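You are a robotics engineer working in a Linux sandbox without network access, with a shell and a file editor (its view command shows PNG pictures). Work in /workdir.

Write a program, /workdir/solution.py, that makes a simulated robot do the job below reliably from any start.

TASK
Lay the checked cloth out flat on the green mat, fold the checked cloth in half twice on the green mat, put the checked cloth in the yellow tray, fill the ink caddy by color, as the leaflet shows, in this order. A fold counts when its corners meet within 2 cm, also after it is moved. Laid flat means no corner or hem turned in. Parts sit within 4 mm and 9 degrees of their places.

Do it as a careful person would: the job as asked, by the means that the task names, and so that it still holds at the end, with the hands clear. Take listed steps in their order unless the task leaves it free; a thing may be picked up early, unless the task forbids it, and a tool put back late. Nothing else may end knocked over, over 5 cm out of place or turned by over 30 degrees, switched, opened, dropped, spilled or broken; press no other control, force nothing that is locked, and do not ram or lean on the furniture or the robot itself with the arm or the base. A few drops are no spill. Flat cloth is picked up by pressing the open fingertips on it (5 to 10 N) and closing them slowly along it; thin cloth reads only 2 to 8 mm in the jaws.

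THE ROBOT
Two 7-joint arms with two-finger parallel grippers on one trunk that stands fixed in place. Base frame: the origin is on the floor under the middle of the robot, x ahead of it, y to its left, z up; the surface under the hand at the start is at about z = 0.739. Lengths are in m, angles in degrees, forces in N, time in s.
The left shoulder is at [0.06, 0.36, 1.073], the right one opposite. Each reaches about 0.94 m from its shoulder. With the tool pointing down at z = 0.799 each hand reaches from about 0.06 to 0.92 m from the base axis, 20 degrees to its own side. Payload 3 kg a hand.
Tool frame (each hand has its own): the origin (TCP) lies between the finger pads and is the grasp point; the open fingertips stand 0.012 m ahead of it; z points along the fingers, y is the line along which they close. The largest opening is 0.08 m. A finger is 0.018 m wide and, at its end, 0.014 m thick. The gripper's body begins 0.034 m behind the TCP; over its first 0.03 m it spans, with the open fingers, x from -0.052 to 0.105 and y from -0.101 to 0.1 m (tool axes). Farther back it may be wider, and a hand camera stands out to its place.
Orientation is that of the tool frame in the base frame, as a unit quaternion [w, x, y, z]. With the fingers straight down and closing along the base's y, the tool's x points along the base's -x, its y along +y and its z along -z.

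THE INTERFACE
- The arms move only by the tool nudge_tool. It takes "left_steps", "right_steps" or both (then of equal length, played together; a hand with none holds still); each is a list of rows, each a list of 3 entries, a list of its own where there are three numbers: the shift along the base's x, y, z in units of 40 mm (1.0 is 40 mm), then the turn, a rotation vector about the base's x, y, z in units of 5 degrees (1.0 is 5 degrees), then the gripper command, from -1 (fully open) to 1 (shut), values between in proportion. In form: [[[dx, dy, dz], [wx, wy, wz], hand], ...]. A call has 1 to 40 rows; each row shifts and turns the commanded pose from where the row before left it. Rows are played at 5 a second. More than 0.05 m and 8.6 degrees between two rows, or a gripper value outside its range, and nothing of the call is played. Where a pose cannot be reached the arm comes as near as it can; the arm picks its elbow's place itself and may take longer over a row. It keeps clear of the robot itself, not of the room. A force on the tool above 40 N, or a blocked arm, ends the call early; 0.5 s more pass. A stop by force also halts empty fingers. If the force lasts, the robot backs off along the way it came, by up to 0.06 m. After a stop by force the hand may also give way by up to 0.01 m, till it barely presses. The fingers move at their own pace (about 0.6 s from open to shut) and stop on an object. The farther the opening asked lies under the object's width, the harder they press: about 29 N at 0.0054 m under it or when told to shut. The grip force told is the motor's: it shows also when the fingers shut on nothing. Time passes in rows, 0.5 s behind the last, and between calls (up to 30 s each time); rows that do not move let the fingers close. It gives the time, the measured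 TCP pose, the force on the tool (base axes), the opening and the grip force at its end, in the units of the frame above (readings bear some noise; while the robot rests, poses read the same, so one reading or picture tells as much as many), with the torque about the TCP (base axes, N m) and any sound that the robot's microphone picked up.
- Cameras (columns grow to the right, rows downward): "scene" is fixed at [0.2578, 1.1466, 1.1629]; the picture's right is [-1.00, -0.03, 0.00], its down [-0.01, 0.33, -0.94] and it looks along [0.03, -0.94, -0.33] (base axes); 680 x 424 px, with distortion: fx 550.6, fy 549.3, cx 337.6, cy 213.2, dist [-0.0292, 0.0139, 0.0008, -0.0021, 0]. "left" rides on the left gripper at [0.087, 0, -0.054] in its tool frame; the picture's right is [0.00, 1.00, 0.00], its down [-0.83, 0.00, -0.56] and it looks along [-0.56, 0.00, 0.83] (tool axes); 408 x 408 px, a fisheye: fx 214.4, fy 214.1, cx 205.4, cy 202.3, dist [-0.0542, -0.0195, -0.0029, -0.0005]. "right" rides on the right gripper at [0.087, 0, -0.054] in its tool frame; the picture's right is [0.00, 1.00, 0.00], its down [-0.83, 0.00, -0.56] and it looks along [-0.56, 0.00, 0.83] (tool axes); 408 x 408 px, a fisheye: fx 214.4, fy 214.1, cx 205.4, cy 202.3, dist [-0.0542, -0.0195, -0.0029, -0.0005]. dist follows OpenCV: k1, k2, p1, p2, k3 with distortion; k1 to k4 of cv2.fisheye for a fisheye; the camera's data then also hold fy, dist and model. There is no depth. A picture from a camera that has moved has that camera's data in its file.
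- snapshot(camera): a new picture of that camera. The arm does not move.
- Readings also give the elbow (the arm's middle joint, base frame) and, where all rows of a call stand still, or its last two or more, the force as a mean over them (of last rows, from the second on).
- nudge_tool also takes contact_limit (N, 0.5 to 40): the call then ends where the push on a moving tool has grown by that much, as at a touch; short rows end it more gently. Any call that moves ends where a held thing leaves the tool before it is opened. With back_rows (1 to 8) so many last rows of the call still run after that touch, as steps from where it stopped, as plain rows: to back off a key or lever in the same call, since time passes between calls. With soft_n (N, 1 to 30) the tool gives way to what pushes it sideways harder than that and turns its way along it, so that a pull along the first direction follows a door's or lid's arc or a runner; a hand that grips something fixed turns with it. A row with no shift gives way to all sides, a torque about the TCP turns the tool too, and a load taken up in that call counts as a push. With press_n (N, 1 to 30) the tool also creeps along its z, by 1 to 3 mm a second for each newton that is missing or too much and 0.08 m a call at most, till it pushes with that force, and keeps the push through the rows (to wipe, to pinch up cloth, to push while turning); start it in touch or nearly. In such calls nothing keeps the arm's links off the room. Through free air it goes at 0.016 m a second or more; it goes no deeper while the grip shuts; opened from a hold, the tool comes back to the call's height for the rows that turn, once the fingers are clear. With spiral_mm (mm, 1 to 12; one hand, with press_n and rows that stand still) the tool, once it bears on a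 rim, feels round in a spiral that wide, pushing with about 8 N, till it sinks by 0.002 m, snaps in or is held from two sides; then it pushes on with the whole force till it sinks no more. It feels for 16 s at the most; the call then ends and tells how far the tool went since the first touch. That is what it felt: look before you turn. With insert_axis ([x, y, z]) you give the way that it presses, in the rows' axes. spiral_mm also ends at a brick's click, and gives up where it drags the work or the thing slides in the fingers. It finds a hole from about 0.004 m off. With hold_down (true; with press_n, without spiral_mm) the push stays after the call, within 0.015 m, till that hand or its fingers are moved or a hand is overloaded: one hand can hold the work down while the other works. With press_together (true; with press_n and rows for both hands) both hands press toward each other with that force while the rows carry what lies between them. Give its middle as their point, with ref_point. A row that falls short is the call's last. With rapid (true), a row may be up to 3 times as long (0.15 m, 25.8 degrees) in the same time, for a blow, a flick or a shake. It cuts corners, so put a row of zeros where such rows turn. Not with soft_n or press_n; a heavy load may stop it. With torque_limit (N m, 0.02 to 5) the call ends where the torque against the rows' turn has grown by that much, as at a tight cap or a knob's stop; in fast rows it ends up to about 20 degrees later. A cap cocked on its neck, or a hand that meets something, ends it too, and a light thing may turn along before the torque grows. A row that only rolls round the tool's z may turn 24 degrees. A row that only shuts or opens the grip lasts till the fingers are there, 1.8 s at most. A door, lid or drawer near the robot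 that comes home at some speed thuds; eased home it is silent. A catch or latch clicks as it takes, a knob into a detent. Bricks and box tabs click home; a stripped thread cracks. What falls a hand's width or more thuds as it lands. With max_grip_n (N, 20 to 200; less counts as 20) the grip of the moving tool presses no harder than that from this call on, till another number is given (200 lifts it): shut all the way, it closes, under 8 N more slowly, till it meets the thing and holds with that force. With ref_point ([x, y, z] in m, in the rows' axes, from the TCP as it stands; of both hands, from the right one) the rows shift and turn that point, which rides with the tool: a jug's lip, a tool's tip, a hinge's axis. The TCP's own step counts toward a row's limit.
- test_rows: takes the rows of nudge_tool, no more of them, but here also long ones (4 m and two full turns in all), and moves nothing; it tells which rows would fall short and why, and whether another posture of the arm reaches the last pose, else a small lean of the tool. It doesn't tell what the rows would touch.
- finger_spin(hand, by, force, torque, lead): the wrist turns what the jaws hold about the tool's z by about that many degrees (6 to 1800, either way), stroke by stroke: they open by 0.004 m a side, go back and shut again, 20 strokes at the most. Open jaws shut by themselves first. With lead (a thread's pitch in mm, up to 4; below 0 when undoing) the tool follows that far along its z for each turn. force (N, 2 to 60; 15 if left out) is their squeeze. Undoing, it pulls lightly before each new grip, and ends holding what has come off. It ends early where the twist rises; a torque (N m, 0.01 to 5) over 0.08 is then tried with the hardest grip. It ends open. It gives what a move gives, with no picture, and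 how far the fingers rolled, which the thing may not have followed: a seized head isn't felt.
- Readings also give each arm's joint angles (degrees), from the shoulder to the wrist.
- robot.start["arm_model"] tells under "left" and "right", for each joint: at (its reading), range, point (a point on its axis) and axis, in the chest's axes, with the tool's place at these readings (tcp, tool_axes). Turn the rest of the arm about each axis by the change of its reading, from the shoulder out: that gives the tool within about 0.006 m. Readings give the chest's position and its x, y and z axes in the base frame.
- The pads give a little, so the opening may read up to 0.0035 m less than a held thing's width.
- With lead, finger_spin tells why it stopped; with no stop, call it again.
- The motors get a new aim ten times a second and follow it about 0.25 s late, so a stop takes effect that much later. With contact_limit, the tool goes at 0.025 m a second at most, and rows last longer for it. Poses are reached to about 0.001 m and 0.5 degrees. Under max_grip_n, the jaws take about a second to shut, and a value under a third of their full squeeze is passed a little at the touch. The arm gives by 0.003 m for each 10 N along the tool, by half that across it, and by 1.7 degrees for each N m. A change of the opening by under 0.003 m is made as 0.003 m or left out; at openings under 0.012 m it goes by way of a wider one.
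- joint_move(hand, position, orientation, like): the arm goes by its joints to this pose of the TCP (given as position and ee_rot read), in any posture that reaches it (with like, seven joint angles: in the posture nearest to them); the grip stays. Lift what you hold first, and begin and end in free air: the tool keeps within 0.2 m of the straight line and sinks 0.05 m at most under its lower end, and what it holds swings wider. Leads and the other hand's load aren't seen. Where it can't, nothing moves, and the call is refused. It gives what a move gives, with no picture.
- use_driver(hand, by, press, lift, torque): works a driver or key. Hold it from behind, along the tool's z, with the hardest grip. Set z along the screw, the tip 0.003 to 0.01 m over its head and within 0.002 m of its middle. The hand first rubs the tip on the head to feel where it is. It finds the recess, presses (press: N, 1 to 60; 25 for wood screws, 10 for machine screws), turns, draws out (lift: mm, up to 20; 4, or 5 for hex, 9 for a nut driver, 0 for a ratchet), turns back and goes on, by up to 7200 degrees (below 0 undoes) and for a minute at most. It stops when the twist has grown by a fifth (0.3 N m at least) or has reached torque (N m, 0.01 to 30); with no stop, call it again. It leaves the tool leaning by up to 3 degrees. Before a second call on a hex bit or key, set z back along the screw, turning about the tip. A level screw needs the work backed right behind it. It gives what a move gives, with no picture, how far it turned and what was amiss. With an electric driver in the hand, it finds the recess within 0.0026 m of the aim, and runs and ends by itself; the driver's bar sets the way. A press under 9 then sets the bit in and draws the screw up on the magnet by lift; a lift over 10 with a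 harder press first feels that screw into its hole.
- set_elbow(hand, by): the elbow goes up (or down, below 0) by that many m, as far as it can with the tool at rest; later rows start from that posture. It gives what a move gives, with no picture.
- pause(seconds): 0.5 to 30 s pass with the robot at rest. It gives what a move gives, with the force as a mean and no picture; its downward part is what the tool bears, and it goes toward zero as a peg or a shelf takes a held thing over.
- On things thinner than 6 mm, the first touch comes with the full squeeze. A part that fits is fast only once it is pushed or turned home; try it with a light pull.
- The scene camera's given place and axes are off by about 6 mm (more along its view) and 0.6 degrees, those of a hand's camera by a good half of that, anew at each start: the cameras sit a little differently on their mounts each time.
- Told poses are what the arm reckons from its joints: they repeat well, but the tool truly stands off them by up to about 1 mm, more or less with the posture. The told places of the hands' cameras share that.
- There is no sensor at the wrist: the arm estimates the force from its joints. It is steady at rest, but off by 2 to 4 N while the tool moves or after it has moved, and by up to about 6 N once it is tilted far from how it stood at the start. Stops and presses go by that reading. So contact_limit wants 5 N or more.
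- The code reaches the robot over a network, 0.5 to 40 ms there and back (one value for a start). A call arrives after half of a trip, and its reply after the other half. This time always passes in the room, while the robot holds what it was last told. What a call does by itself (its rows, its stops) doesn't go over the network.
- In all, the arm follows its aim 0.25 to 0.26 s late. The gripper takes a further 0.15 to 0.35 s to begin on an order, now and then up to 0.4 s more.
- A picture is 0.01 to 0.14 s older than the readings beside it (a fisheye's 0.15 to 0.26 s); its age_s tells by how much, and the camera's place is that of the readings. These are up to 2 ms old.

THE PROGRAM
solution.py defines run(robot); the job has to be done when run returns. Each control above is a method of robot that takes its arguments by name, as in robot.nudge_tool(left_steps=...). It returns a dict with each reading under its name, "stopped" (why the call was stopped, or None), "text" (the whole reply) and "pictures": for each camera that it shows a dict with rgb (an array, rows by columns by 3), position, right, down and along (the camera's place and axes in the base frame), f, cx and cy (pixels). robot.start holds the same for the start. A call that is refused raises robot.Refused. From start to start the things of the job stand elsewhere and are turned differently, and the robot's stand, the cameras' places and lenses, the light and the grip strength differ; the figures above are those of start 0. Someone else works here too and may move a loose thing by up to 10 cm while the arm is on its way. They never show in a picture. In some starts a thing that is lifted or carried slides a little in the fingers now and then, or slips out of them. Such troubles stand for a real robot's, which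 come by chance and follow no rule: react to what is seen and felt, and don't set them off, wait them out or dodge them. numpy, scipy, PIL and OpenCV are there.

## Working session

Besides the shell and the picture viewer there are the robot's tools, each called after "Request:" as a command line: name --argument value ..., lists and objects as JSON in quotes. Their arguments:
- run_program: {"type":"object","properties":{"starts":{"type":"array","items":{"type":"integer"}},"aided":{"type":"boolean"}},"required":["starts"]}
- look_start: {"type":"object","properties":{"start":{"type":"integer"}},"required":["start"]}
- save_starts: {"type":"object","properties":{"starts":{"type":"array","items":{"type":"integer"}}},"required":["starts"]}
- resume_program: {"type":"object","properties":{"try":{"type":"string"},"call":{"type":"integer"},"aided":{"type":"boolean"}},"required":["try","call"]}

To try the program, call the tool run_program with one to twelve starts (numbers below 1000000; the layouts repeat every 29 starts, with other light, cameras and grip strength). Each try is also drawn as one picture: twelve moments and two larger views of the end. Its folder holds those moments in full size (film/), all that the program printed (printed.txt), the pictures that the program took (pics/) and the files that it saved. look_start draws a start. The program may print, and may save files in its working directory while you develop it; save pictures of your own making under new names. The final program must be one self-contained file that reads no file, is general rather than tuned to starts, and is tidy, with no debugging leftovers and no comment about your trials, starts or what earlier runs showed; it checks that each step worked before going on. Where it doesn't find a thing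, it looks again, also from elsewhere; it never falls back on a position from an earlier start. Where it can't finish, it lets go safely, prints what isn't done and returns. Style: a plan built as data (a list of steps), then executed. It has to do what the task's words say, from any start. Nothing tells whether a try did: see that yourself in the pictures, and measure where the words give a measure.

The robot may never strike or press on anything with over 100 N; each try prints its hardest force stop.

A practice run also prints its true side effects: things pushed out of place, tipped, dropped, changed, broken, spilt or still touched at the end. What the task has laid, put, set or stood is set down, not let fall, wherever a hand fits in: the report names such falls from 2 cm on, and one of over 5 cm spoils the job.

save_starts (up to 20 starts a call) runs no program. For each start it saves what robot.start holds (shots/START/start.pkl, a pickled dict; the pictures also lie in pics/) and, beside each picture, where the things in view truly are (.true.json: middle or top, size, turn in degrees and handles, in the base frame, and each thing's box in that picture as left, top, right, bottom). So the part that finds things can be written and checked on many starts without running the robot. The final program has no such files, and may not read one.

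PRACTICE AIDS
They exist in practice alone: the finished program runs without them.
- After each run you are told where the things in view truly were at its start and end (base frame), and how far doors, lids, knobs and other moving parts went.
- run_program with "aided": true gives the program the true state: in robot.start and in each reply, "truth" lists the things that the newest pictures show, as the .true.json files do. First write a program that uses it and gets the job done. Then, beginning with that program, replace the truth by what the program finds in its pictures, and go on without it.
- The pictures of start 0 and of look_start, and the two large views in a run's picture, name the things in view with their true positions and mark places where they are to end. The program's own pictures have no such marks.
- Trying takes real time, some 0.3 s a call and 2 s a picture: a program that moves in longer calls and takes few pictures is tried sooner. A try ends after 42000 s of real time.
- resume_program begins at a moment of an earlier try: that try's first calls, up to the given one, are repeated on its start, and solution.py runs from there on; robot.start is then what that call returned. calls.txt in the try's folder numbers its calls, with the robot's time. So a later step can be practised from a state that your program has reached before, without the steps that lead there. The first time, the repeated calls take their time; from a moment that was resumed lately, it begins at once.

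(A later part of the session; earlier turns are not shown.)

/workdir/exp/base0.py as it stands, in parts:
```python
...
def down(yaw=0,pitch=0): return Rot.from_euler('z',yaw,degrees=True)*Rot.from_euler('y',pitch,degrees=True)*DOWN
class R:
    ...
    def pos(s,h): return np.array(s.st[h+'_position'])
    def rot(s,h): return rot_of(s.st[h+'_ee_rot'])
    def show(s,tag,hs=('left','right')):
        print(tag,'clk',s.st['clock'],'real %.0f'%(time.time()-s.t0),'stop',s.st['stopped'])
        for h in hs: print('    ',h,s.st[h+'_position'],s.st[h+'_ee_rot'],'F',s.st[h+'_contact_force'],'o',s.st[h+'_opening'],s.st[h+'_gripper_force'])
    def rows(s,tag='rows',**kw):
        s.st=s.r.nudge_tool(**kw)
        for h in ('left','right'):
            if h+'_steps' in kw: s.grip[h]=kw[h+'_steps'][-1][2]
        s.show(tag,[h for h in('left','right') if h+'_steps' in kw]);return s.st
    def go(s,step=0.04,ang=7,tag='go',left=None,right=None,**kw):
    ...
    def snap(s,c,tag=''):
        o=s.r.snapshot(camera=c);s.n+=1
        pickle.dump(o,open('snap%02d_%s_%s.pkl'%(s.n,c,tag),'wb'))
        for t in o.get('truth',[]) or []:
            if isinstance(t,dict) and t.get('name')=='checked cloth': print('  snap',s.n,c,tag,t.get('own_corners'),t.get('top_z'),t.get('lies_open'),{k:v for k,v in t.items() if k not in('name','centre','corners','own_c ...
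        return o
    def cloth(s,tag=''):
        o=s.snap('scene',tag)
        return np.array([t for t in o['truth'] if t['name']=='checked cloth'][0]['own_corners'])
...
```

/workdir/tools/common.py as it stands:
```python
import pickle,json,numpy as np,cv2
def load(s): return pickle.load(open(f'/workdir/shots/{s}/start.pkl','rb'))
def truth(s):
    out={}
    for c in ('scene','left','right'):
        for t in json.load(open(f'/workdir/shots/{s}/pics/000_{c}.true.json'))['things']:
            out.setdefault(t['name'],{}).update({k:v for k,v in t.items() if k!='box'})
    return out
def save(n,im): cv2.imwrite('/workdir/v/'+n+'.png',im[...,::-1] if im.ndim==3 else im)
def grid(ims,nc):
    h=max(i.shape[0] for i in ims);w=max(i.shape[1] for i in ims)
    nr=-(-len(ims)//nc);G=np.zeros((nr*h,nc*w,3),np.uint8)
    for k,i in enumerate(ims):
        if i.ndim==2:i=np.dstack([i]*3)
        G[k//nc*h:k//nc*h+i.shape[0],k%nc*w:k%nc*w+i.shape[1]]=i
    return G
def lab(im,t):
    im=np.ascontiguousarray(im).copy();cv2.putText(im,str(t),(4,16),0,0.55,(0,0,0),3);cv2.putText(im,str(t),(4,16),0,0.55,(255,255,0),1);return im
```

View /workdir/runs/004_start0/film.png

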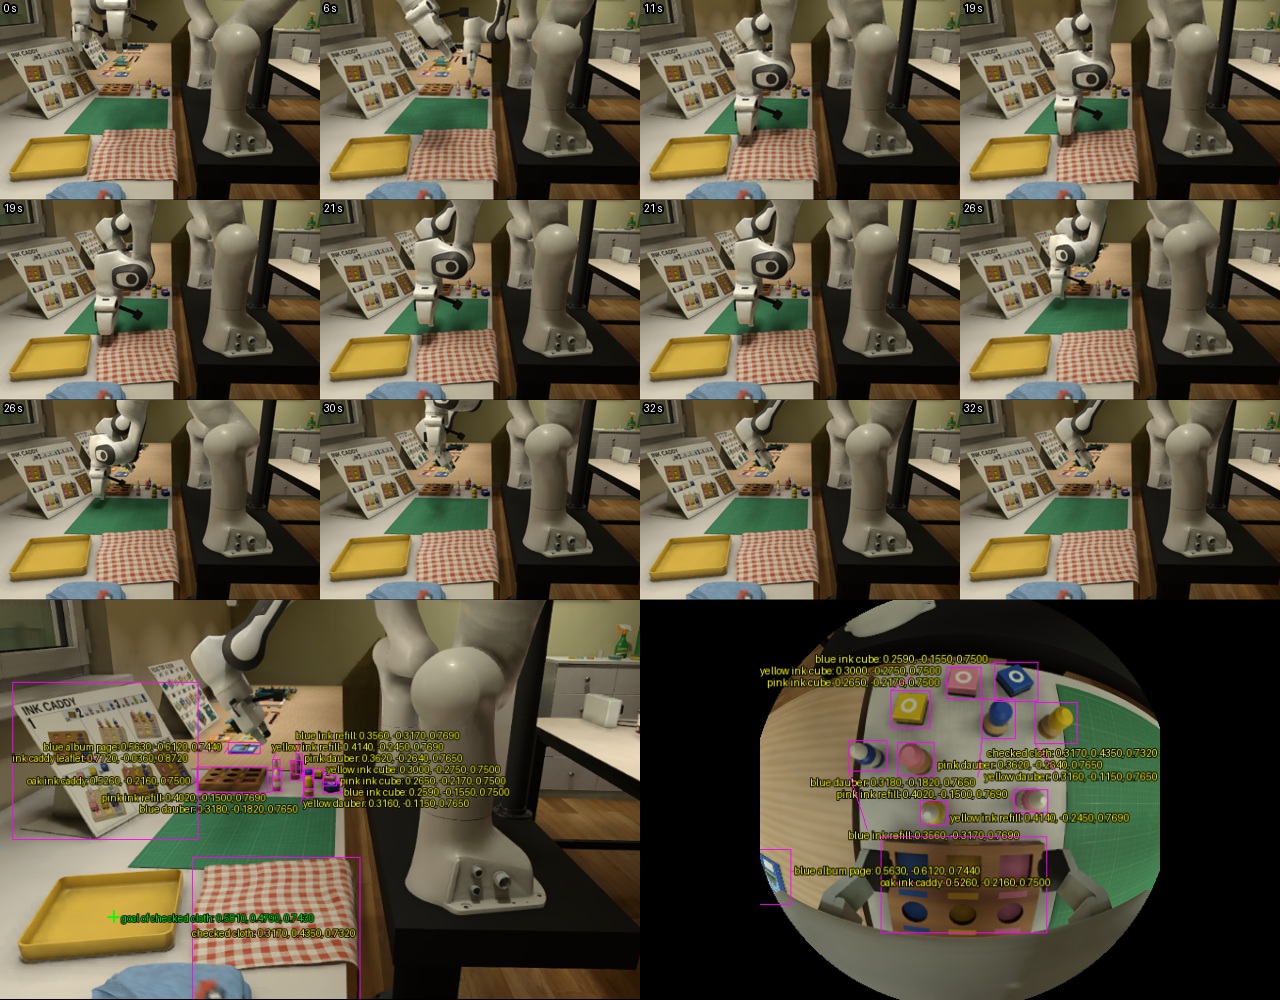

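```bash
cd /workdir/tools; cat >> common.py <<'E'
import glob,os
def snaps(run):
    return [(os.path.basename(f)[4:-4],pickle.load(open(f,'rb'))) for f in sorted(glob.glob(f'/workdir/runs/{run}*/snap*.pkl'))]
def pic(o): return list(o['pictures'].values())[0]
def project(p,P):
    d=np.asarray(P,float)-p['position'];x=d@np.array(p['right']);y=d@np.array(p['down']);z=d@np.array(p['along'])
    k=p['dist']
    if p['model']=='fisheye':
        r=np.hypot(x,y)+1e-12;t=np.arctan2(r,z);td=t*(1+k[0]*t**2+k[1]*t**4+k[2]*t**6+k[3]*t**8);td=np.where(t>1.35,9,td)
        u=x/r*td;v=y/r*td
    else:
        z=np.maximum(z,1e-3);a=x/z;b=y/z;r2=a*a+b*b;f=1+k[0]*r2+k[1]*r2**2
        u=a*f+2*k[2]*a*b+k[3]*(r2+2*a*a);v=b*f+k[2]*(r2+2*b*b)+2*k[3]*a*b
    return np.stack([p['cx']+p['f']*u,p['cy']+p['fy']*v],-1)
def plane(p,c,ex,ey,w,h,res):
    a=(np.arange(int(w/res))*res-w/2);b=(np.arange(int(h/res))*res-h/2)
    P=np.array(c)+a[None,:,None]*np.array(ex)+b[:,None,None]*np.array(ey)
    uv=project(p,P).astype(np.float32)
    return cv2.remap(p['rgb'],uv[...,0],uv[...,1],cv2.INTER_CUBIC)
def top(p,c,w,h,res): return plane(p,c,[0,-1,0],[-1,0,0],w,h,res)
E
python3 -c "
from common import *
S=snaps('004')
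a=np.radians(-14);n=np.array([np.cos(a),np.sin(a),0]);ex=np.array([np.sin(a),-np.cos(a),0]);ey=-(n*0.15+np.array([0,0,0.265]));ey/=np.linalg.norm(ey)
A=plane(pic(S[0][1]),[0.755,-0.036,0.872],ex,ey,0.48,0.36,0.0004)
B=grid([lab(pic(S[i][1])['rgb'],S[i][0]) for i in (3,5,6)],3)
save('a',np.vstack([np.pad(A,((0,0),(0,B.shape[1]-A.shape[1]),(0,0))),B]))
"
```

```text
(no output)
```

View /workdir/v/a.png

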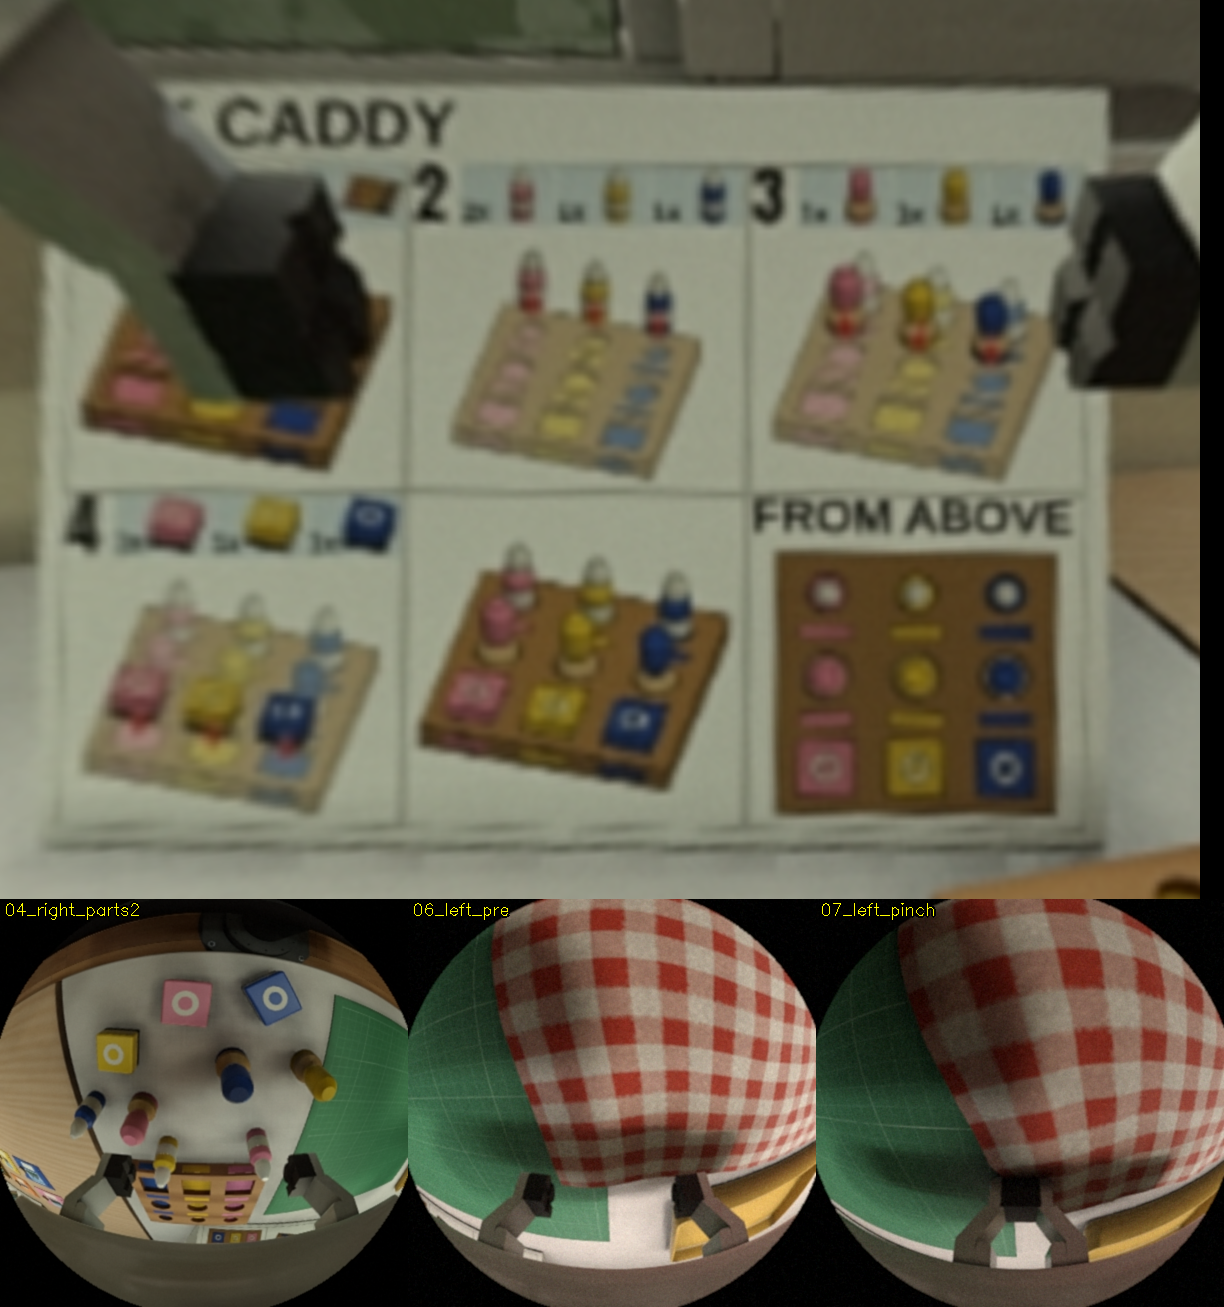

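```bash
cd /workdir; cat >> exp/base0.py <<'E'
def gcmd(w): return 1-2*w/0.08
def pinch(r,h,xy,rot,w,zs=0.739,f=7,n=10):
    r.go(**{h:([xy[0],xy[1],zs+0.05],rot,gcmd(w))})
    r.go(**{h:([xy[0],xy[1],zs+0.024],rot)})
    r.go(**{h:([xy[0],xy[1],zs],)},step=0.004,contact_limit=6)
    r.rows(**{h+'_steps':[[Z,Z,gcmd(w)]]*3+[[Z,Z,g] for g in np.linspace(gcmd(w),1,n)]+[[Z,Z,1]]*1},press_n=f,tag='pinch')
E
cat > exp/e2.py <<'E'
def run(robot):
    r=R(robot)
    r.go(right=([0.40,-0.15,0.98],Rot.from_euler('z',90,degrees=True)*down(0,-5)))
    pinch(r,'left',[0.44,0.36],down(0),0.04)
    r.snap('left','pinch')
    r.go(left=(r.pos('left')+[0,0,0.015],),step=0.01)
    r.snap('left','lift');r.snap('right')
    r.go(left=([0.54,0.28,0.765],),step=0.015)
    r.snap('right')
    r.go(left=([0.55,0.04,0.765],),step=0.015)
    r.snap('left','drag');r.snap('right');r.cloth()
    r.go(left=([0.55,0.04,0.758],),step=0.015)
    r.rows(left_steps=[[Z,Z,gcmd(0.04)]]*3)
    r.go(left=([0.5,0.12,1.0],))
    r.snap('left','rel');r.snap('right');c=r.cloth()
    # slide by pressing
    m=c.mean(0)
    r.go(left=([m[0],m[1],0.77],down(0),-1))
    r.go(left=([m[0],m[1],0.74],),step=0.004,contact_limit=6)
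    r.rows(left_steps=[[Z,Z,-1]]*3+[[[0.05,0.1,0],[0,0,0.3],-1]]*10,press_n=5)
    r.go(left=([0.5,0.12,1.0],down(0)))
    r.snap('left','slid');c=r.cloth()
    m=c.mean(0);d=(m-c[2])[:2];d/=np.linalg.norm(d)
    pinch(r,'left',c[2][:2]+d*0.03,down(np.degrees(np.arctan2(d[1],d[0]))-90),0.03)
    r.snap('left','pinch')
    r.go(left=([0.45,0.1,0.9],),step=0.02)
    r.snap('right','up');r.cloth()
    r.go(left=([0.45,0.1,1.2],),step=0.02)
    r.snap('right','up');r.snap('left');r.cloth()
E
cat exp/base0.py exp/e2.py > solution.py
cat > tools/sn.py <<'E'
import sys
from common import *
S=snaps(sys.argv[1]);sel=[int(x) for x in sys.argv[2:]]
ims=[]
for n,o in S:
    if sel and int(n[:2]) not in sel: continue
    im=pic(o)['rgb']
    if im.shape[1]>500: im=im[8:416,60:468]
    ims.append(lab(cv2.resize(im,(320,320),interpolation=cv2.INTER_AREA),n))
save('a',grid(ims,4))
E
```

```text
(no output)
```

Request:
run_program --starts '[0]' --aided true

```text
start 0: the program ran to its end; ended at 53 s after 39 calls; force stops 0; side effects: none; picture: runs/005_start0/film.png
truly, at the start (base frame, m): checked cloth middle [0.328, 0.424, 0.734], its own corners [[0.221, 0.569, 0.667], [0.217, 0.268, 0.691], [0.48, 0.283, 0.742], [0.459, 0.585, 0.74]], 89% lying open; green mat top [0.433, 0.11, 0.741], turned -91.0 degrees; yellow tray top [0.581, 0.479, 0.743], turned -79.0 degrees; pink ink cube middle [0.265, -0.217, 0.75], turned -97.0 degrees; pink dauber middle [0.362, -0.264, 0.765], turned -29.0 degrees; pink ink refill middle [0.402, -0.15, 0.769], turned -87.0 degrees; yellow ink cube middle [0.3, -0.275, 0.75], turned 171.0 degrees; yellow dauber middle [0.316, -0.115, 0.765], turned -15.0 degrees; yellow ink refill middle [0.414, -0.245,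 0.769], turned -78.0 degrees; blue ink cube middle [0.259, -0.155, 0.75], turned 32.0 degrees; blue dauber middle [0.318, -0.182, 0.765], turned -92.0 degrees; blue ink refill middle [0.356, -0.317, 0.769], turned -41.0 degrees; ink caddy leaflet middle [0.772, -0.036, 0.872], turned -104.0 degrees; oak ink caddy middle [0.526, -0.216, 0.75], turned -91.0 degrees; yellow tray middle [0.581, 0.479, 0.753], turned -79.0 degrees
truly, at the end (base frame, m): checked cloth middle [0.507, 0.174, 0.742], its own corners [[0.377, 0.354, 0.74], [0.331, 0.055, 0.744], [0.621, 0.018, 0.742], [0.676, 0.297, 0.74]], 100% lying open; green mat top [0.433, 0.11, 0.741], turned -91.0 degrees; yellow tray top [0.581, 0.479, 0.743], turned -79.0 degrees; pink ink cube middle [0.265, -0.217, 0.75], turned -97.0 degrees; pink dauber middle [0.362, -0.264, 0.765], turned -29.0 degrees; pink ink refill middle [0.402, -0.15, 0.769], turned -87.0 degrees; yellow ink cube middle [0.3, -0.275, 0.75], turned 171.0 degrees; yellow dauber middle [0.316, -0.115, 0.765], turned -15.0 degrees; yellow ink refill middle [0.414, -0.245, 0.769], turned -78.0 degrees; blue ink cube middle [0.259, -0.155, 0.75], turned 32.0 degrees; blue dauber middle [0.318, -0.182, 0.765], turned -92.0 degrees; blue ink refill middle [0.356, -0.317, 0.769], turned -41.0 degrees; oak ink caddy middle [0.526, -0.216, 0.75], turned -91.0 degrees; ink caddy leaflet middle [0.772, -0.036, 0.872], turned -104.0 degrees
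787, 0.148, 0.7706] [-0.001, -0.002, 1.0, 0.003] F [-0.3, 0.5, 2.0] o 0.0801 0.1
go clk 31.9 real 48 stop stopped in row 6 (left hand): the force on the tool changed by as much as was asked; the commanded pose now lies on the row's line, as far along as the tool got
     left [0.4786, 0.1476, 0.7558] [-0.001, -0.001, 1.0, 0.002] F [1.0, -0.7, 2.7] o 0.0801 0.1
rows clk 35.0 real 53 stop None
     left [0.4984, 0.1874, 0.7554] [0.002, -0.13, 0.991, 0.0] F [0.5, -1.7, 7.3] o 0.0801 0.2
go clk 37.1 real 55 stop None
     left [0.4997, 0.1212, 0.9986] [-0.003, 0.0, 1.0, 0.002] F [-0.1, 0.6, 0.8] o 0.0801 0.0
  snap 11 left slid [[0.374, 0.364, 0.74], [0.323, 0.066, 0.744], [0.622, 0.015, 0.742], [0.671, 0.302, 0.74]] 0.754 1.0 {}
  snap 12 scene  [[0.374, 0.364, 0.74], [0.323, 0.066, 0.744], [0.622, 0.015, 0.742], [0.671, 0.302, 0.74]] 0.754 1.0 {}
go clk 39.1 real 57 stop None
     left [0.6039, 0.0387, 0.7886] [0.001, -0.309, 0.951, 0.001] F [-1.1, 1.3, 1.5] o 0.0297 0.1
go clk 39.9 real 57 stop None
     left [0.605, 0.0395, 0.7637] [0.0, -0.309, 0.951, -0.003] F [1.3, 1.9, -0.8] o 0.0297 0.1
go clk 41.2 real 59 stop stopped in row 4 (left hand): the force on the tool changed by as much as was asked; the commanded pose now lies on the row's line, as far along as the tool got
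     left [0.6048, 0.0395, 0.7558] [0.0, -0.308, 0.951, -0.003] F [2.3, 1.0, 0.5] o 0.0297 0.1
pinch clk 46.0 real 69 stop None
     left [0.6053, 0.0393, 0.7556] [0.001, -0.308, 0.951, -0.001] F [-0.9, 1.0, 6.4] o 0.0 22.6
  snap 13 left pinch [[0.378, 0.352, 0.74], [0.333, 0.053, 0.744], [0.613, 0.027, 0.742], [0.676, 0.297, 0.74]] 0.752 1.0 {}
go clk 49.1 real 72 stop None
     left [0.45, 0.1005, 0.8961] [0.001, -0.308, 0.951, -0.001] F [0.2, 0.2, -1.6] o 0.0 22.8
  snap 14 right up [[0.377, 0.354, 0.74], [0.331, 0.055, 0.744], [0.621, 0.018, 0.742], [0.676, 0.297, 0.74]] 0.751 1.0 {}
  snap 15 scene  [[0.377, 0.354, 0.74], [0.331, 0.055, 0.744], [0.621, 0.018, 0.742], [0.676, 0.297, 0.74]] 0.751 1.0 {}
go clk 52.9 real 74 stop None
     left [0.4498, 0.1011, 1.2005] [0.0, -0.308, 0.951, -0.001] F [0.9, 0.9, -2.4] o 0.0 23.2
  snap 16 right up [[0.377, 0.354, 0.74], [0.331, 0.055, 0.744], [0.621, 0.018, 0.742], [0.676, 0.297, 0.74]] 0.751 1.0 {}
  snap 17 left  [[0.377, 0.354, 0.74], [0.331, 0.055, 0.744], [0.621, 0.018, 0.742], [0.676, 0.297, 0.74]] 0.751 1.0 {}
  snap 18 scene  [[0.377, 0.354, 0.74], [0.331, 0.055, 0.744], [0.621, 0.018, 0.742], [0.676, 0.297, 0.74]] 0.751 1.0 {}
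```

```bash
cd /workdir/tools; python3 sn.py 005; head -60 ../runs/005*/printed.txt | cut -c1-170
```

```text
go clk 3.2 real 2 stop None
     right [0.3991, -0.15, 0.9796] [0.031, -0.706, 0.707, 0.032] F [1.8, 0.4, -0.2] o 0.0801 0.1
go clk 5.2 real 2 stop None
     left [0.4397, 0.3602, 0.789] [0.0, -0.002, 1.0, 0.0] F [-0.1, 2.0, -0.8] o 0.0399 0.1
go clk 5.9 real 3 stop None
     left [0.4399, 0.36, 0.7627] [0.0, 0.003, 1.0, 0.0] F [1.0, 0.1, 0.7] o 0.0399 0.1
go clk 7.3 real 5 stop stopped in row 4 (left hand): the force on the tool changed by as much as was asked; the commanded pose now lies on the row's line, as far along as
     left [0.4401, 0.36, 0.7538] [0.001, 0.003, 1.0, 0.0] F [-1.2, -1.0, 2.4] o 0.0399 0.0
pinch clk 16.6 real 22 stop None
     left [0.4405, 0.3604, 0.7535] [0.0, 0.003, 1.0, -0.001] F [-0.8, -0.1, 5.1] o 0.0024 13.6
  snap 1 left pinch [[0.213, 0.562, 0.675], [0.208, 0.26, 0.706], [0.482, 0.305, 0.742], [0.464, 0.568, 0.74]] 0.759 0.84 {}
go clk 17.6 real 24 stop None
     left [0.4399, 0.3603, 0.7669] [0.0, 0.003, 1.0, -0.001] F [-0.6, 1.5, 0.9] o 0.0024 13.3
  snap 2 left lift [[0.213, 0.562, 0.674], [0.21, 0.26, 0.705], [0.485, 0.309, 0.742], [0.464, 0.569, 0.74]] 0.77 0.84 {}
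  snap 3 right  [[0.212, 0.562, 0.674], [0.21, 0.26, 0.705], [0.485, 0.309, 0.742], [0.464, 0.569, 0.74]] 0.77 0.84 {}
go clk 20.0 real 30 stop None
     left [0.5404, 0.2801, 0.7651] [-0.001, 0.003, 1.0, 0.0] F [1.2, 3.1, 0.7] o 0.0024 13.4
  snap 4 right  [[0.25, 0.467, 0.741], [0.295, 0.167, 0.744], [0.589, 0.232, 0.742], [0.482, 0.465, 0.74]] 0.796 0.85 {}
go clk 24.0 real 38 stop None
     left [0.5506, 0.0402, 0.7655] [-0.001, 0.003, 1.0, 0.0] F [0.6, 1.0, 1.2] o 0.0024 13.2
  snap 5 left drag [[0.403, 0.348, 0.741], [0.284, 0.069, 0.744], [0.573, -0.023, 0.742], [0.671, 0.206, 0.74]] 0.768 0.96 {}
  snap 6 right  [[0.403, 0.348, 0.741], [0.284, 0.069, 0.744], [0.573, -0.023, 0.742], [0.671, 0.206, 0.74]] 0.768 0.96 {}
  snap 7 scene  [[0.403, 0.348, 0.741], [0.284, 0.069, 0.744], [0.573, -0.023, 0.742], [0.671, 0.206, 0.74]] 0.768 0.96 {}
go clk 24.8 real 41 stop None
     left [0.5495, 0.04, 0.7576] [-0.001, 0.003, 1.0, -0.001] F [-0.5, 1.1, 0.0] o 0.0024 13.5
rows clk 26.4 real 43 stop None
     left [0.5495, 0.0399, 0.7577] [-0.001, 0.003, 1.0, -0.001] F [-0.4, 1.1, -0.1] o 0.0403 0.1
go clk 28.3 real 44 stop None
     left [0.4999, 0.1198, 0.999] [0.0, 0.003, 1.0, -0.002] F [1.2, 2.1, -1.3] o 0.0403 0.0
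  snap 8 left rel [[0.4, 0.349, 0.741], [0.28, 0.071, 0.744], [0.559, -0.046, 0.742], [0.673, 0.218, 0.74]] 0.756 1.0 {}
  snap 9 right  [[0.4, 0.349, 0.741], [0.28, 0.071, 0.744], [0.559, -0.046, 0.742], [0.673, 0.218, 0.74]] 0.756 1.0 {}
  snap 10 scene  [[0.4, 0.349, 0.741], [0.28, 0.071, 0.744], [0.559, -0.046, 0.742], [0.673, 0.218, 0.74]] 0.756 1.0 {}
go clk 30.1 real 46 stop None
     left [0.4787, 0.148, 0.7706] [-0.001, -0.002, 1.0, 0.003] F [-0.3, 0.5, 2.0] o 0.0801 0.1
go clk 31.9 real 48 stop stopped in row 6 (left hand): the force on the tool changed by as much as was asked; the commanded pose now lies on the row's line, as far along 
     left [0.4786, 0.1476, 0.7558] [-0.001, -0.001, 1.0, 0.002] F [1.0, -0.7, 2.7] o 0.0801 0.1
rows clk 35.0 real 53 stop None
     left [0.4984, 0.1874, 0.7554] [0.002, -0.13, 0.991, 0.0] F [0.5, -1.7, 7.3] o 0.0801 0.2
go clk 37.1 real 55 stop None
     left [0.4997, 0.1212, 0.9986] [-0.003, 0.0, 1.0, 0.002] F [-0.1, 0.6, 0.8] o 0.0801 0.0
  snap 11 left slid [[0.374, 0.364, 0.74], [0.323, 0.066, 0.744], [0.622, 0.015, 0.742], [0.671, 0.302, 0.74]] 0.754 1.0 {}
  snap 12 scene  [[0.374, 0.364, 0.74], [0.323, 0.066, 0.744], [0.622, 0.015, 0.742], [0.671, 0.302, 0.74]] 0.754 1.0 {}
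go clk 39.1 real 57 stop None
     left [0.6039, 0.0387, 0.7886] [0.001, -0.309, 0.951, 0.001] F [-1.1, 1.3, 1.5] o 0.0297 0.1
go clk 39.9 real 57 stop None
     left [0.605, 0.0395, 0.7637] [0.0, -0.309, 0.951, -0.003] F [1.3, 1.9, -0.8] o 0.0297 0.1
go clk 41.2 real 59 stop stopped in row 4 (left hand): the force on the tool changed by as much as was asked; the commanded pose now lies on the row's line, as far along 
     left [0.6048, 0.0395, 0.7558] [0.0, -0.308, 0.951, -0.003] F [2.3, 1.0, 0.5] o 0.0297 0.1
pinch clk 46.0 real 69 stop None
     left [0.6053, 0.0393, 0.7556] [0.001, -0.308, 0.951, -0.001] F [-0.9, 1.0, 6.4] o 0.0 22.6
  snap 13 left pinch [[0.378, 0.352, 0.74], [0.333, 0.053, 0.744], [0.613, 0.027, 0.742], [0.676, 0.297, 0.74]] 0.752 1.0 {}
go clk 49.1 real 72 stop None
     left [0.45, 0.1005, 0.8961] [0.001, -0.308, 0.951, -0.001] F [0.2, 0.2, -1.6] o 0.0 22.8
  snap 14 right up [[0.377, 0.354, 0.74], [0.331, 0.055, 0.744], [0.621, 0.018, 0.742], [0.676, 0.297, 0.74]] 0.751 1.0 {}
  snap 15 scene  [[0.377, 0.354, 0.74], [0.331, 0.055, 0.744], [0.621, 0.018, 0.742], [0.676, 0.297, 0.74]] 0.751 1.0 {}
go clk 52.9 real 74 stop None
     left [0.4498, 0.1011, 1.2005] [0.0, -0.308, 0.951, -0.001] F [0.9, 0.9, -2.4] o 0.0 23.2
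  snap 16 right up [[0.377, 0.354, 0.74], [0.331, 0.055, 0.744], [0.621, 0.018, 0.742], [0.676, 0.297, 0.74]] 0.751 1.0 {}
  snap 17 left  [[0.377, 0.354, 0.74], [0.331, 0.055, 0.744], [0.621, 0.018, 0.742], [0.676, 0.297, 0.74]] 0.751 1.0 {}
  snap 18 scene  [[0.377, 0.354, 0.74], [0.331, 0.055, 0.744], [0.621, 0.018, 0.742], [0.676, 0.297, 0.74]] 0.751 1.0 {}
```

View /workdir/v/a.png

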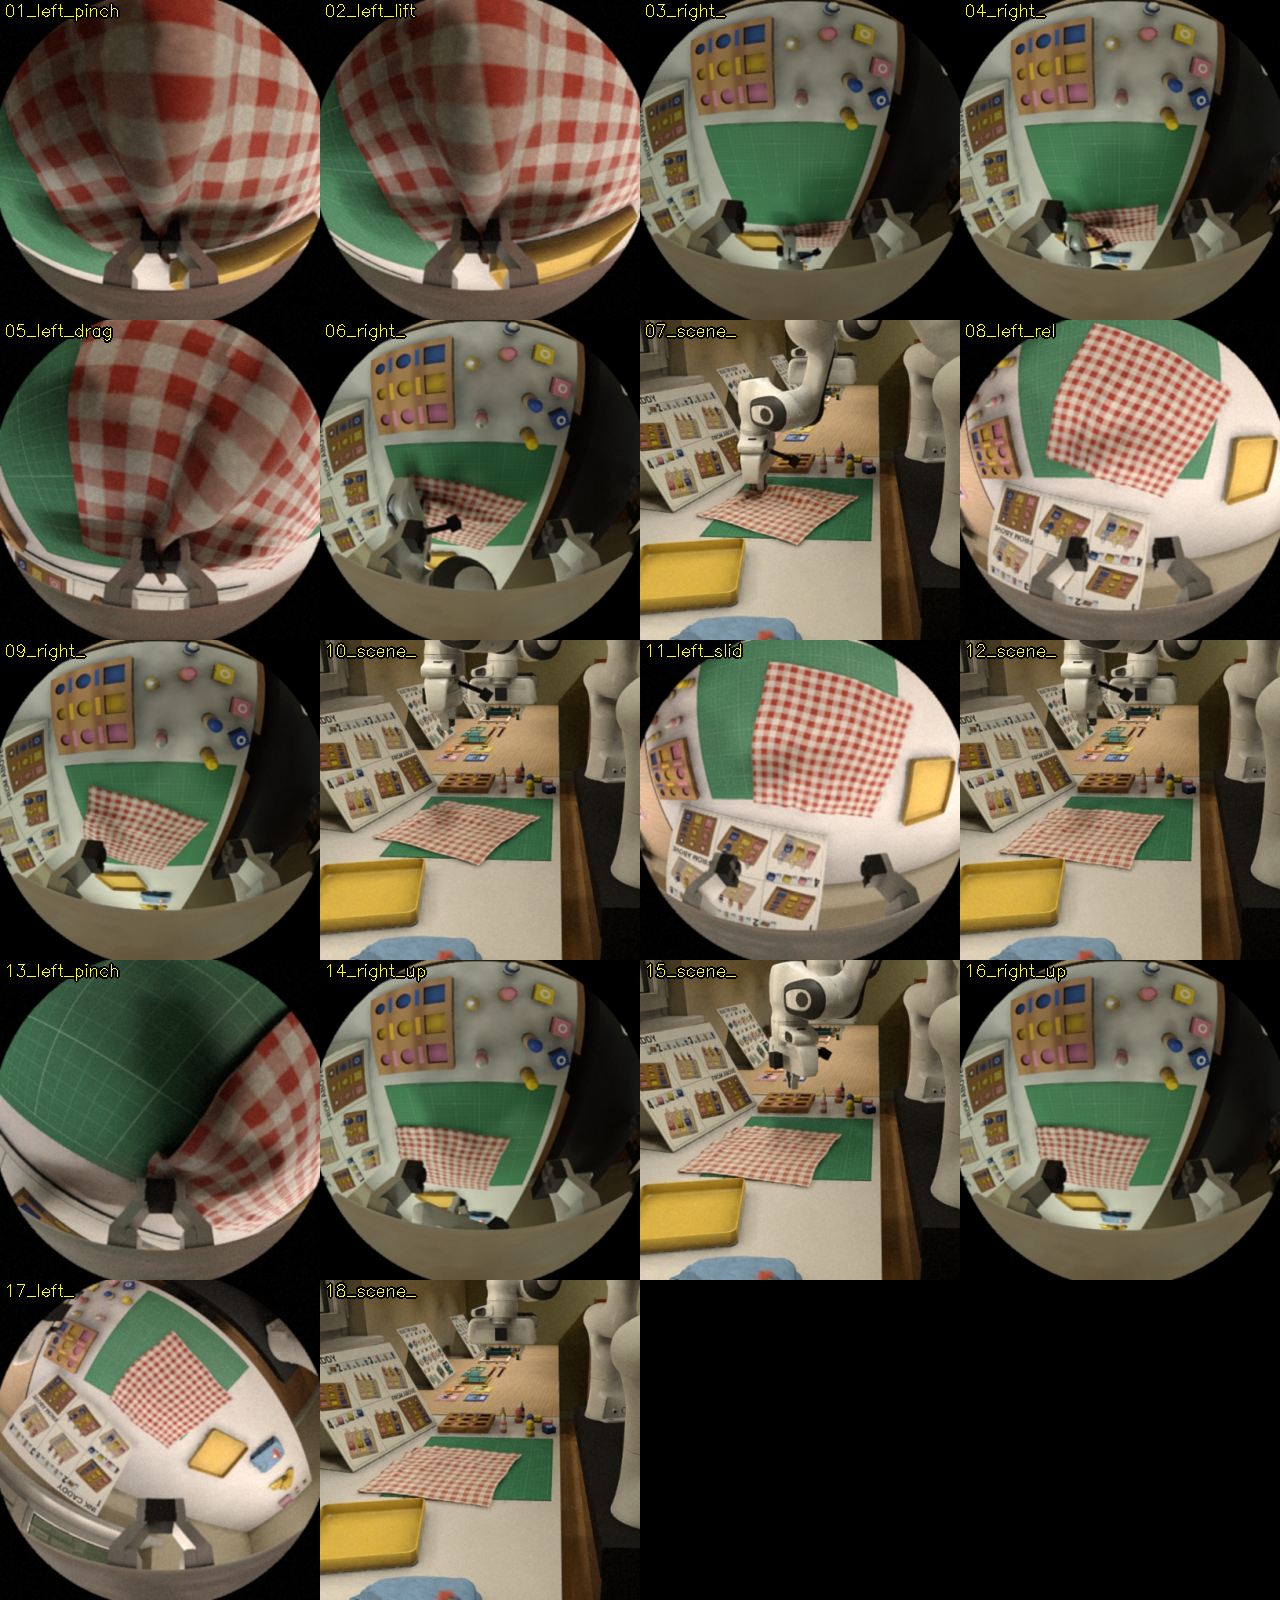

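Request:
save_starts --starts '[29,33,44,49,62,73,78,58,30,31,32,35,38,56,53,51,91,102,107,87]'

```text
shots/29: start.pkl, pics/000_scene.true.json, pics/000_right.true.json, pics/000_left.true.json
shots/33: start.pkl, pics/000_scene.true.json, pics/000_right.true.json, pics/000_left.true.json
shots/44: start.pkl, pics/000_scene.true.json, pics/000_right.true.json, pics/000_left.true.json
shots/49: start.pkl, pics/000_scene.true.json, pics/000_right.true.json, pics/000_left.true.json
shots/62: start.pkl, pics/000_scene.true.json, pics/000_right.true.json, pics/000_left.true.json
shots/73: start.pkl, pics/000_scene.true.json, pics/000_right.true.json, pics/000_left.true.json
shots/78: start.pkl, pics/000_scene.true.json, pics/000_right.true.json, pics/000_left.true.json
shots/58: start.pkl, pics/000_scene.true.json, pics/000_right.true.json, pics/000_left.true.json
shots/30: start.pkl, pics/000_scene.true.json, pics/000_right.true.json, pics/000_left.true.json
shots/31: start.pkl, pics/000_scene.true.json, pics/000_right.true.json, pics/000_left.true.json
shots/32: start.pkl, pics/000_scene.true.json, pics/000_right.true.json, pics/000_left.true.json
shots/35: start.pkl, pics/000_scene.true.json, pics/000_right.true.json, pics/000_left.true.json
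shots/38: start.pkl, pics/000_scene.true.json, pics/000_right.true.json, pics/000_left.true.json
shots/56: start.pkl, pics/000_scene.true.json, pics/000_right.true.json, pics/000_left.true.json
shots/53: start.pkl, pics/000_scene.true.json, pics/000_right.true.json, pics/000_left.true.json
shots/51: start.pkl, pics/000_scene.true.json, pics/000_right.true.json, pics/000_left.true.json
shots/91: start.pkl, pics/000_scene.true.json, pics/000_right.true.json, pics/000_left.true.json
shots/102: start.pkl, pics/000_scene.true.json, pics/000_right.true.json, pics/000_left.true.json
shots/107: start.pkl, pics/000_scene.true.json, pics/000_right.true.json, pics/000_left.true.json
shots/87: start.pkl, pics/000_scene.true.json, pics/000_right.true.json, pics/000_left.true.json
```

```bash
cd /workdir/tools; python3 -c "
from common import *
import os
SS=sorted(map(int,os.listdir('../shots')),key=lambda s:(s%29,s))
for s in SS:
    T=truth(s)
    tl=[(k,v['tilt']) for k,v in T.items() if v.get('tilt',0)]
    if s%29 in(0,4,15,20,6,27) or tl: print(s,s%29,T['checked cloth']['own_corners'][2],T['checked cloth']['lies_open'],T['green mat']['top'],T.get('blue ink cube',{}).get('centre'),T.get('oak ink caddy',{}).get('centre'),tl,load(s)['pictures']['left']['f'])
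"
```

```text
0 0 [0.48, 0.283, 0.742] 0.89 [0.433, 0.11, 0.741] [0.259, -0.155, 0.75] [0.526, -0.216, 0.75] [] 214.4
29 0 [0.48, 0.283, 0.742] 0.89 [0.433, 0.11, 0.741] [0.259, -0.155, 0.75] [0.526, -0.216, 0.75] [] 214.4
58 0 [0.48, 0.283, 0.742] 0.89 [0.433, 0.11, 0.741] [0.259, -0.155, 0.75] [0.526, -0.216, 0.75] [] 214.4
87 0 [0.48, 0.283, 0.742] 0.89 [0.433, 0.11, 0.741] [0.259, -0.155, 0.75] [0.526, -0.216, 0.75] [] 214.4
4 4 [0.528, 0.315, 0.743] 0.25 [0.61, -0.038, 0.744] [0.558, -0.269, 0.753] [0.744, -0.349, 0.753] [] 214.4
33 4 [0.528, 0.315, 0.743] 0.25 [0.61, -0.038, 0.744] [0.558, -0.269, 0.753] [0.744, -0.349, 0.753] [] 214.4
62 4 [0.528, 0.315, 0.743] 0.25 [0.61, -0.038, 0.744] [0.558, -0.269, 0.753] [0.744, -0.349, 0.753] [] 214.4
91 4 [0.528, 0.315, 0.743] 0.25 [0.61, -0.038, 0.744] [0.558, -0.269, 0.753] [0.744, -0.349, 0.753] [] 214.4
6 6 [0.542, 0.165, 0.745] 0.85 [0.51, -0.067, 0.746] [0.358, -0.312, 0.755] [0.6, -0.395, 0.755] [] 214.4
35 6 [0.542, 0.164, 0.745] 0.85 [0.51, -0.068, 0.746] [0.358, -0.312, 0.755] [0.6, -0.395, 0.755] [] 214.4
11 11 [0.607, 0.255, 0.735] 0.9 [0.561, 0.062, 0.734] [0.468, -0.154, 0.744] [0.658, -0.263, 0.743] [('yellow dauber', 5), ('blue ink cube', 3)] 214.4
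14 14 [0.559, 0.232, 0.739] 0.84 [0.558, 0.054, 0.738] [0.42, -0.179, 0.748] [0.69, -0.258, 0.747] [('blue ink cube', 4)] 214.4
15 15 [0.642, 0.208, 0.747] 0.26 [0.688, -0.1, 0.749] [0.546, -0.364, 0.757] None [] 214.4
44 15 [0.642, 0.207, 0.747] 0.26 [0.688, -0.1, 0.749] [0.546, -0.364, 0.757] [0.806, -0.418, 0.758] [] 214.4
73 15 [0.642, 0.207, 0.747] 0.26 [0.688, -0.1, 0.749] [0.546, -0.364, 0.757] [0.806, -0.418, 0.758] [] 214.4
102 15 [0.642, 0.208, 0.747] 0.26 [0.688, -0.1, 0.749] [0.546, -0.364, 0.757] None [] 214.4
20 20 [0.391, -0.185, 0.747] 0.22 [0.472, -0.456, 0.747] [0.314, -0.697, 0.756] [0.589, -0.774, 0.756] [] 214.4
49 20 [0.391, -0.185, 0.747] 0.22 [0.472, -0.456, 0.747] [0.314, -0.697, 0.756] None [] 214.4
78 20 [0.391, -0.185, 0.747] 0.22 [0.472, -0.456, 0.747] [0.314, -0.697, 0.756] None [] 214.4
107 20 [0.391, -0.185, 0.747] 0.22 [0.472, -0.456, 0.747] [0.314, -0.697, 0.756] None [] 214.4
25 25 [0.593, 0.323, 0.746] 0.81 [0.544, 0.116, 0.745] [0.38, -0.128, 0.754] [0.621, -0.214, 0.754] [('blue ink refill', 61)] 214.4
27 27 [0.504, 0.224, 0.759] 0.84 [0.503, 0.004, 0.744] [0.377, -0.279, 0.753] [0.622, -0.314, 0.753] [] 214.4
56 27 [0.504, 0.224, 0.759] 0.84 [0.503, 0.004, 0.744] [0.377, -0.279, 0.753] [0.622, -0.314, 0.753] [] 214.4
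```

```bash
cd /workdir/tools; python3 -c "
from common import *
ims=[]
for s in range(29):
    T=truth(s)
    for k in (29,58,87):
        try:
            for n,v in truth(s+k).items(): T.setdefault(n,v)
        except Exception: pass
    m=np.array(T['green mat']['top'][:2]);a=np.radians(T['green mat']['yaw']+90);Rm=np.array([[np.cos(a),np.sin(a)],[-np.sin(a),np.cos(a)]])
    im=np.full((200,330,3),230,np.uint8)
    def px(p): q=Rm@(np.array(p[:2])-m);return (int(195-q[1]*260),int(140-q[0]*260))
    def rect(c,sz,yaw,col,th=1):
        b=np.radians(yaw);u=np.array([np.cos(b),np.sin(b)])*sz[0]/2;v=np.array([-np.sin(b),np.cos(b)])*sz[1]/2;c=np.array(c[:2])
        cv2.polylines(im,[np.array([px(c+i*u+j*v) for i,j in((1,1),(1,-1),(-1,-1),(-1,1))])],True,col,th)
    n=0;P=[]
    for k,v in T.items():
        if 'corners' in v: cv2.polylines(im,[np.array([px(p) for p in v['corners']])],True,(255,0,0) if 'chec' in k else (0,100,255),1)
        elif 'dauber' in k or 'refill' in k: cv2.circle(im,px(v['centre']),3,(0,0,0) if 'dau' in k else (200,0,200),-1);n+=1;P.append(v['centre'][:2])
        else:
            rect(v.get('centre',v.get('top')),v['size'],v['yaw'],(0,100,0))
            if 'cube' in k: n+=1;P.append(v['centre'][:2])
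    P=np.array(P);D=np.linalg.norm(P[:,None]-P,axis=2)+np.eye(len(P))
    for y in(.36,-.36): cv2.circle(im,px([.06,y]),int(.8*260),(150,150,150),1)
    ims.append(lab(im,'%d n%d %.3f'%(s,n,D.min())))
save('a',grid(ims,5))
print(truth(25)['blue ink refill'])
"
```

```text
{'name': 'blue ink refill', 'centre': [0.578, -0.114, 0.767], 'size': [0.022, 0.022, 0.06], 'yaw': -75.0, 'tilt': 61, 'foot_top_z': [0.741, 0.792]}
```

View /workdir/v/a.png

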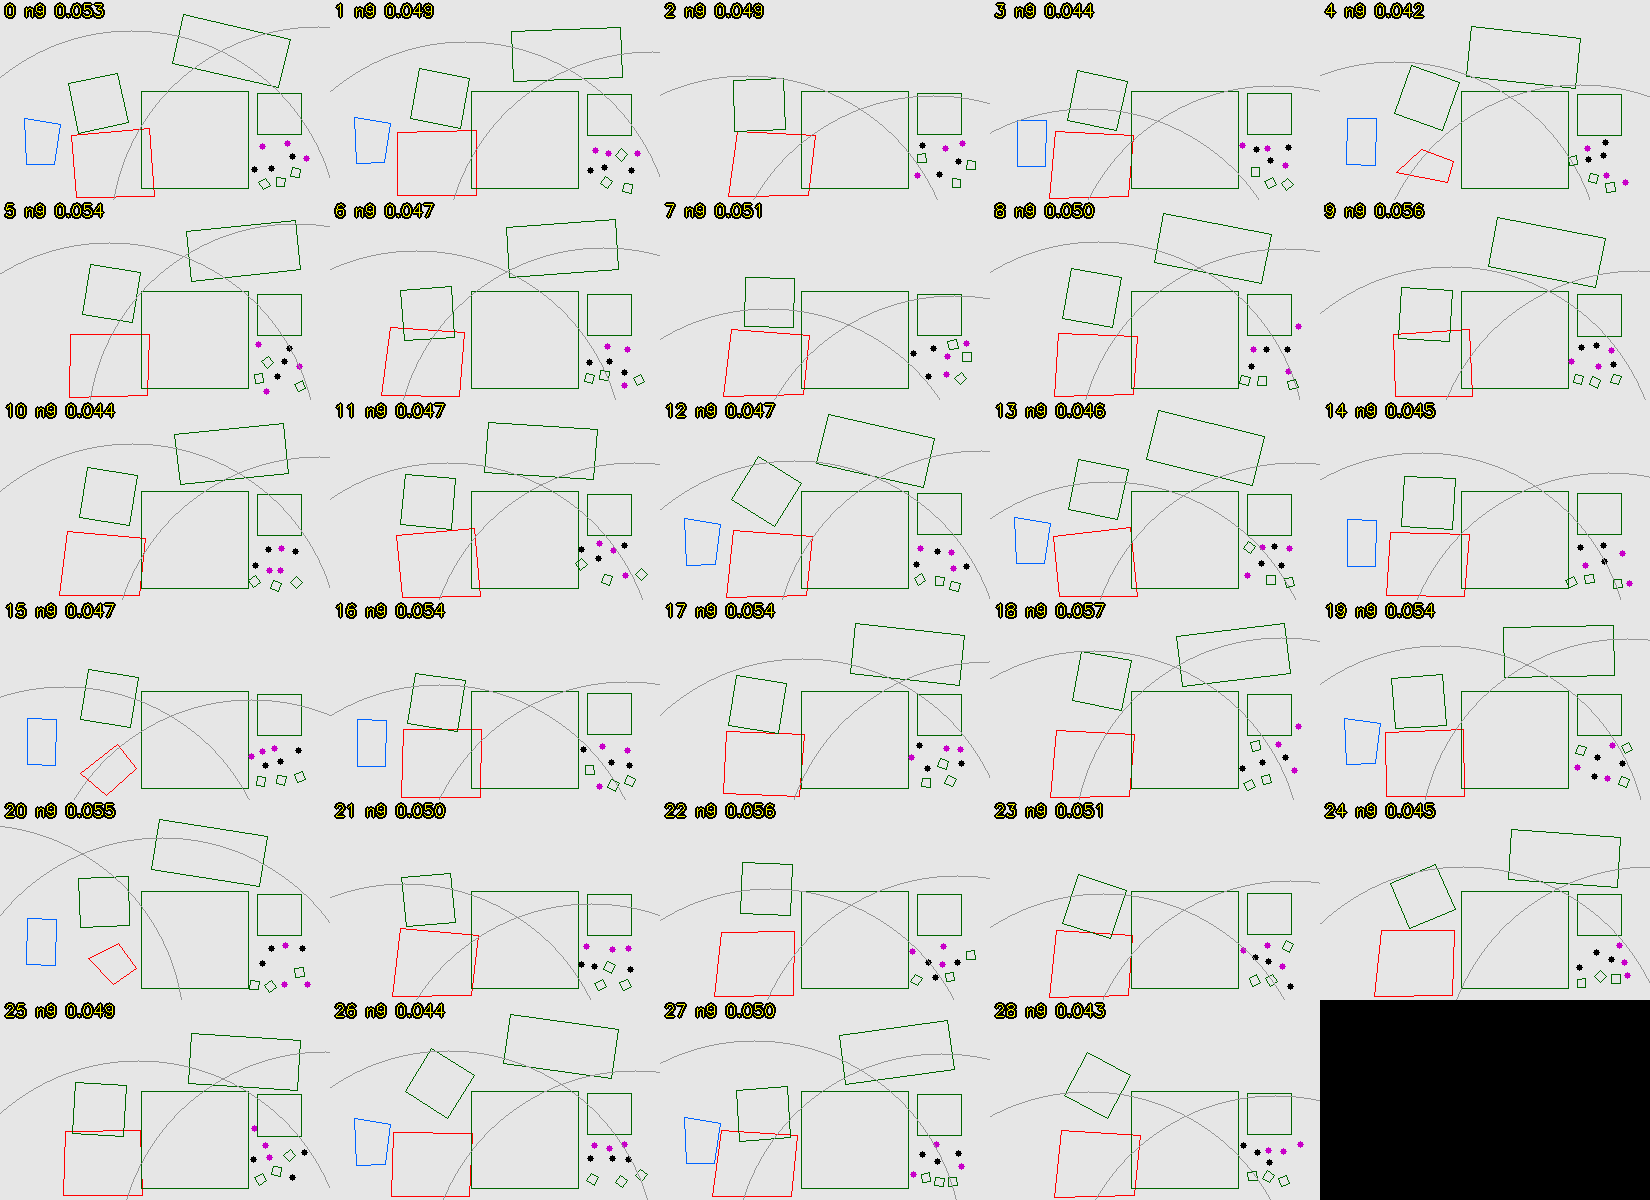

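```bash
cd /workdir; python3 - <<'E'
s=open('exp/base0.py').read()
s=s.replace("        print(tag,'clk'","        if tag not in('pinch',): return\n        print(tag,'clk'")
s=s.replace("print('  snap',s.n,c,tag,","tag and print('  snap',s.n,c,tag,")
s+='''
import builtins
def print(*a):
    with open('log.txt','a') as f: builtins.print(*a,file=f)
def thing(r,n): return [t for t in r.r.start['truth'] if t['name']==n][0]
def path(r,h,P,Rs=None,g=None,**kw):
    p=r.pos(h);q=r.rot(h);rows=[]
    for i,x in enumerate(P):
        dr=np.zeros(3)
        if Rs is not None: dr=np.degrees((Rs[i]*q.inv()).as_rotvec());q=Rs[i]
        rows.append([((np.array(x)-p)/.04).tolist(),(dr/5).tolist(),r.grip[h] if g is None else g[i]]);p=np.array(x)
    for k in range(0,len(rows),40): r.rows(**{h+'_steps':rows[k:k+40]},**kw)
def view(r,tag):
    r.go(left=(r.pos('left')+[0,0,0.06],))
    r.go(left=([0.48,0.11,0.98],down(0,15),-1))
    o=r.snap('left',tag)
    return np.array([t for t in o['truth'] if t['name']=='checked cloth'][0]['own_corners'])
def slide(r,h,a,b,turn,yaw=0):
    r.go(**{h:([a[0],a[1],0.765],down(yaw),-1)})
    r.go(**{h:([a[0],a[1],0.74],)},step=0.004,contact_limit=6)
    n=int(max(np.linalg.norm(np.array(b)-a)/0.008,abs(turn)/3,3))
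    r.rows(**{h+'_steps':[[Z,Z,-1]]*2+[[[(b[0]-a[0])/n/.04,(b[1]-a[1])/n/.04,0],[0,0,turn/n/5],-1]]*n},press_n=5)
'''
open('exp/base0.py','w').write(s)
E
cat > exp/e3.py <<'E'
def run(robot):
    import os; builtins.print(os.getcwd(),os.path.exists('/workdir/exp'))
    r=R(robot)
    r.go(right=([0.43,-0.16,0.93],Rot.from_euler('z',90,degrees=True)*down(0,-25)))
    pinch(r,'left',[0.44,0.36],down(0),0.04,n=5)
    r.go(left=(r.pos('left')+[0,0,0.015],),step=0.01)
    r.go(left=([0.54,0.28,0.765],),step=0.02)
    r.go(left=([0.52,0.01,0.765],),step=0.02)
    r.rows(left_steps=[[Z,Z,gcmd(0.05)]]*3)
    c=view(r,'a')
    e=c[2]+c[3]-c[0]-c[1]
    slide(r,'left',c.mean(0)[:2],[0.433,0.11],-np.degrees(np.arctan2(e[1],e[0])))
    c=view(r,'b')
E
cat exp/base0.py exp/e3.py > solution.py
```

```text
(no output)
```

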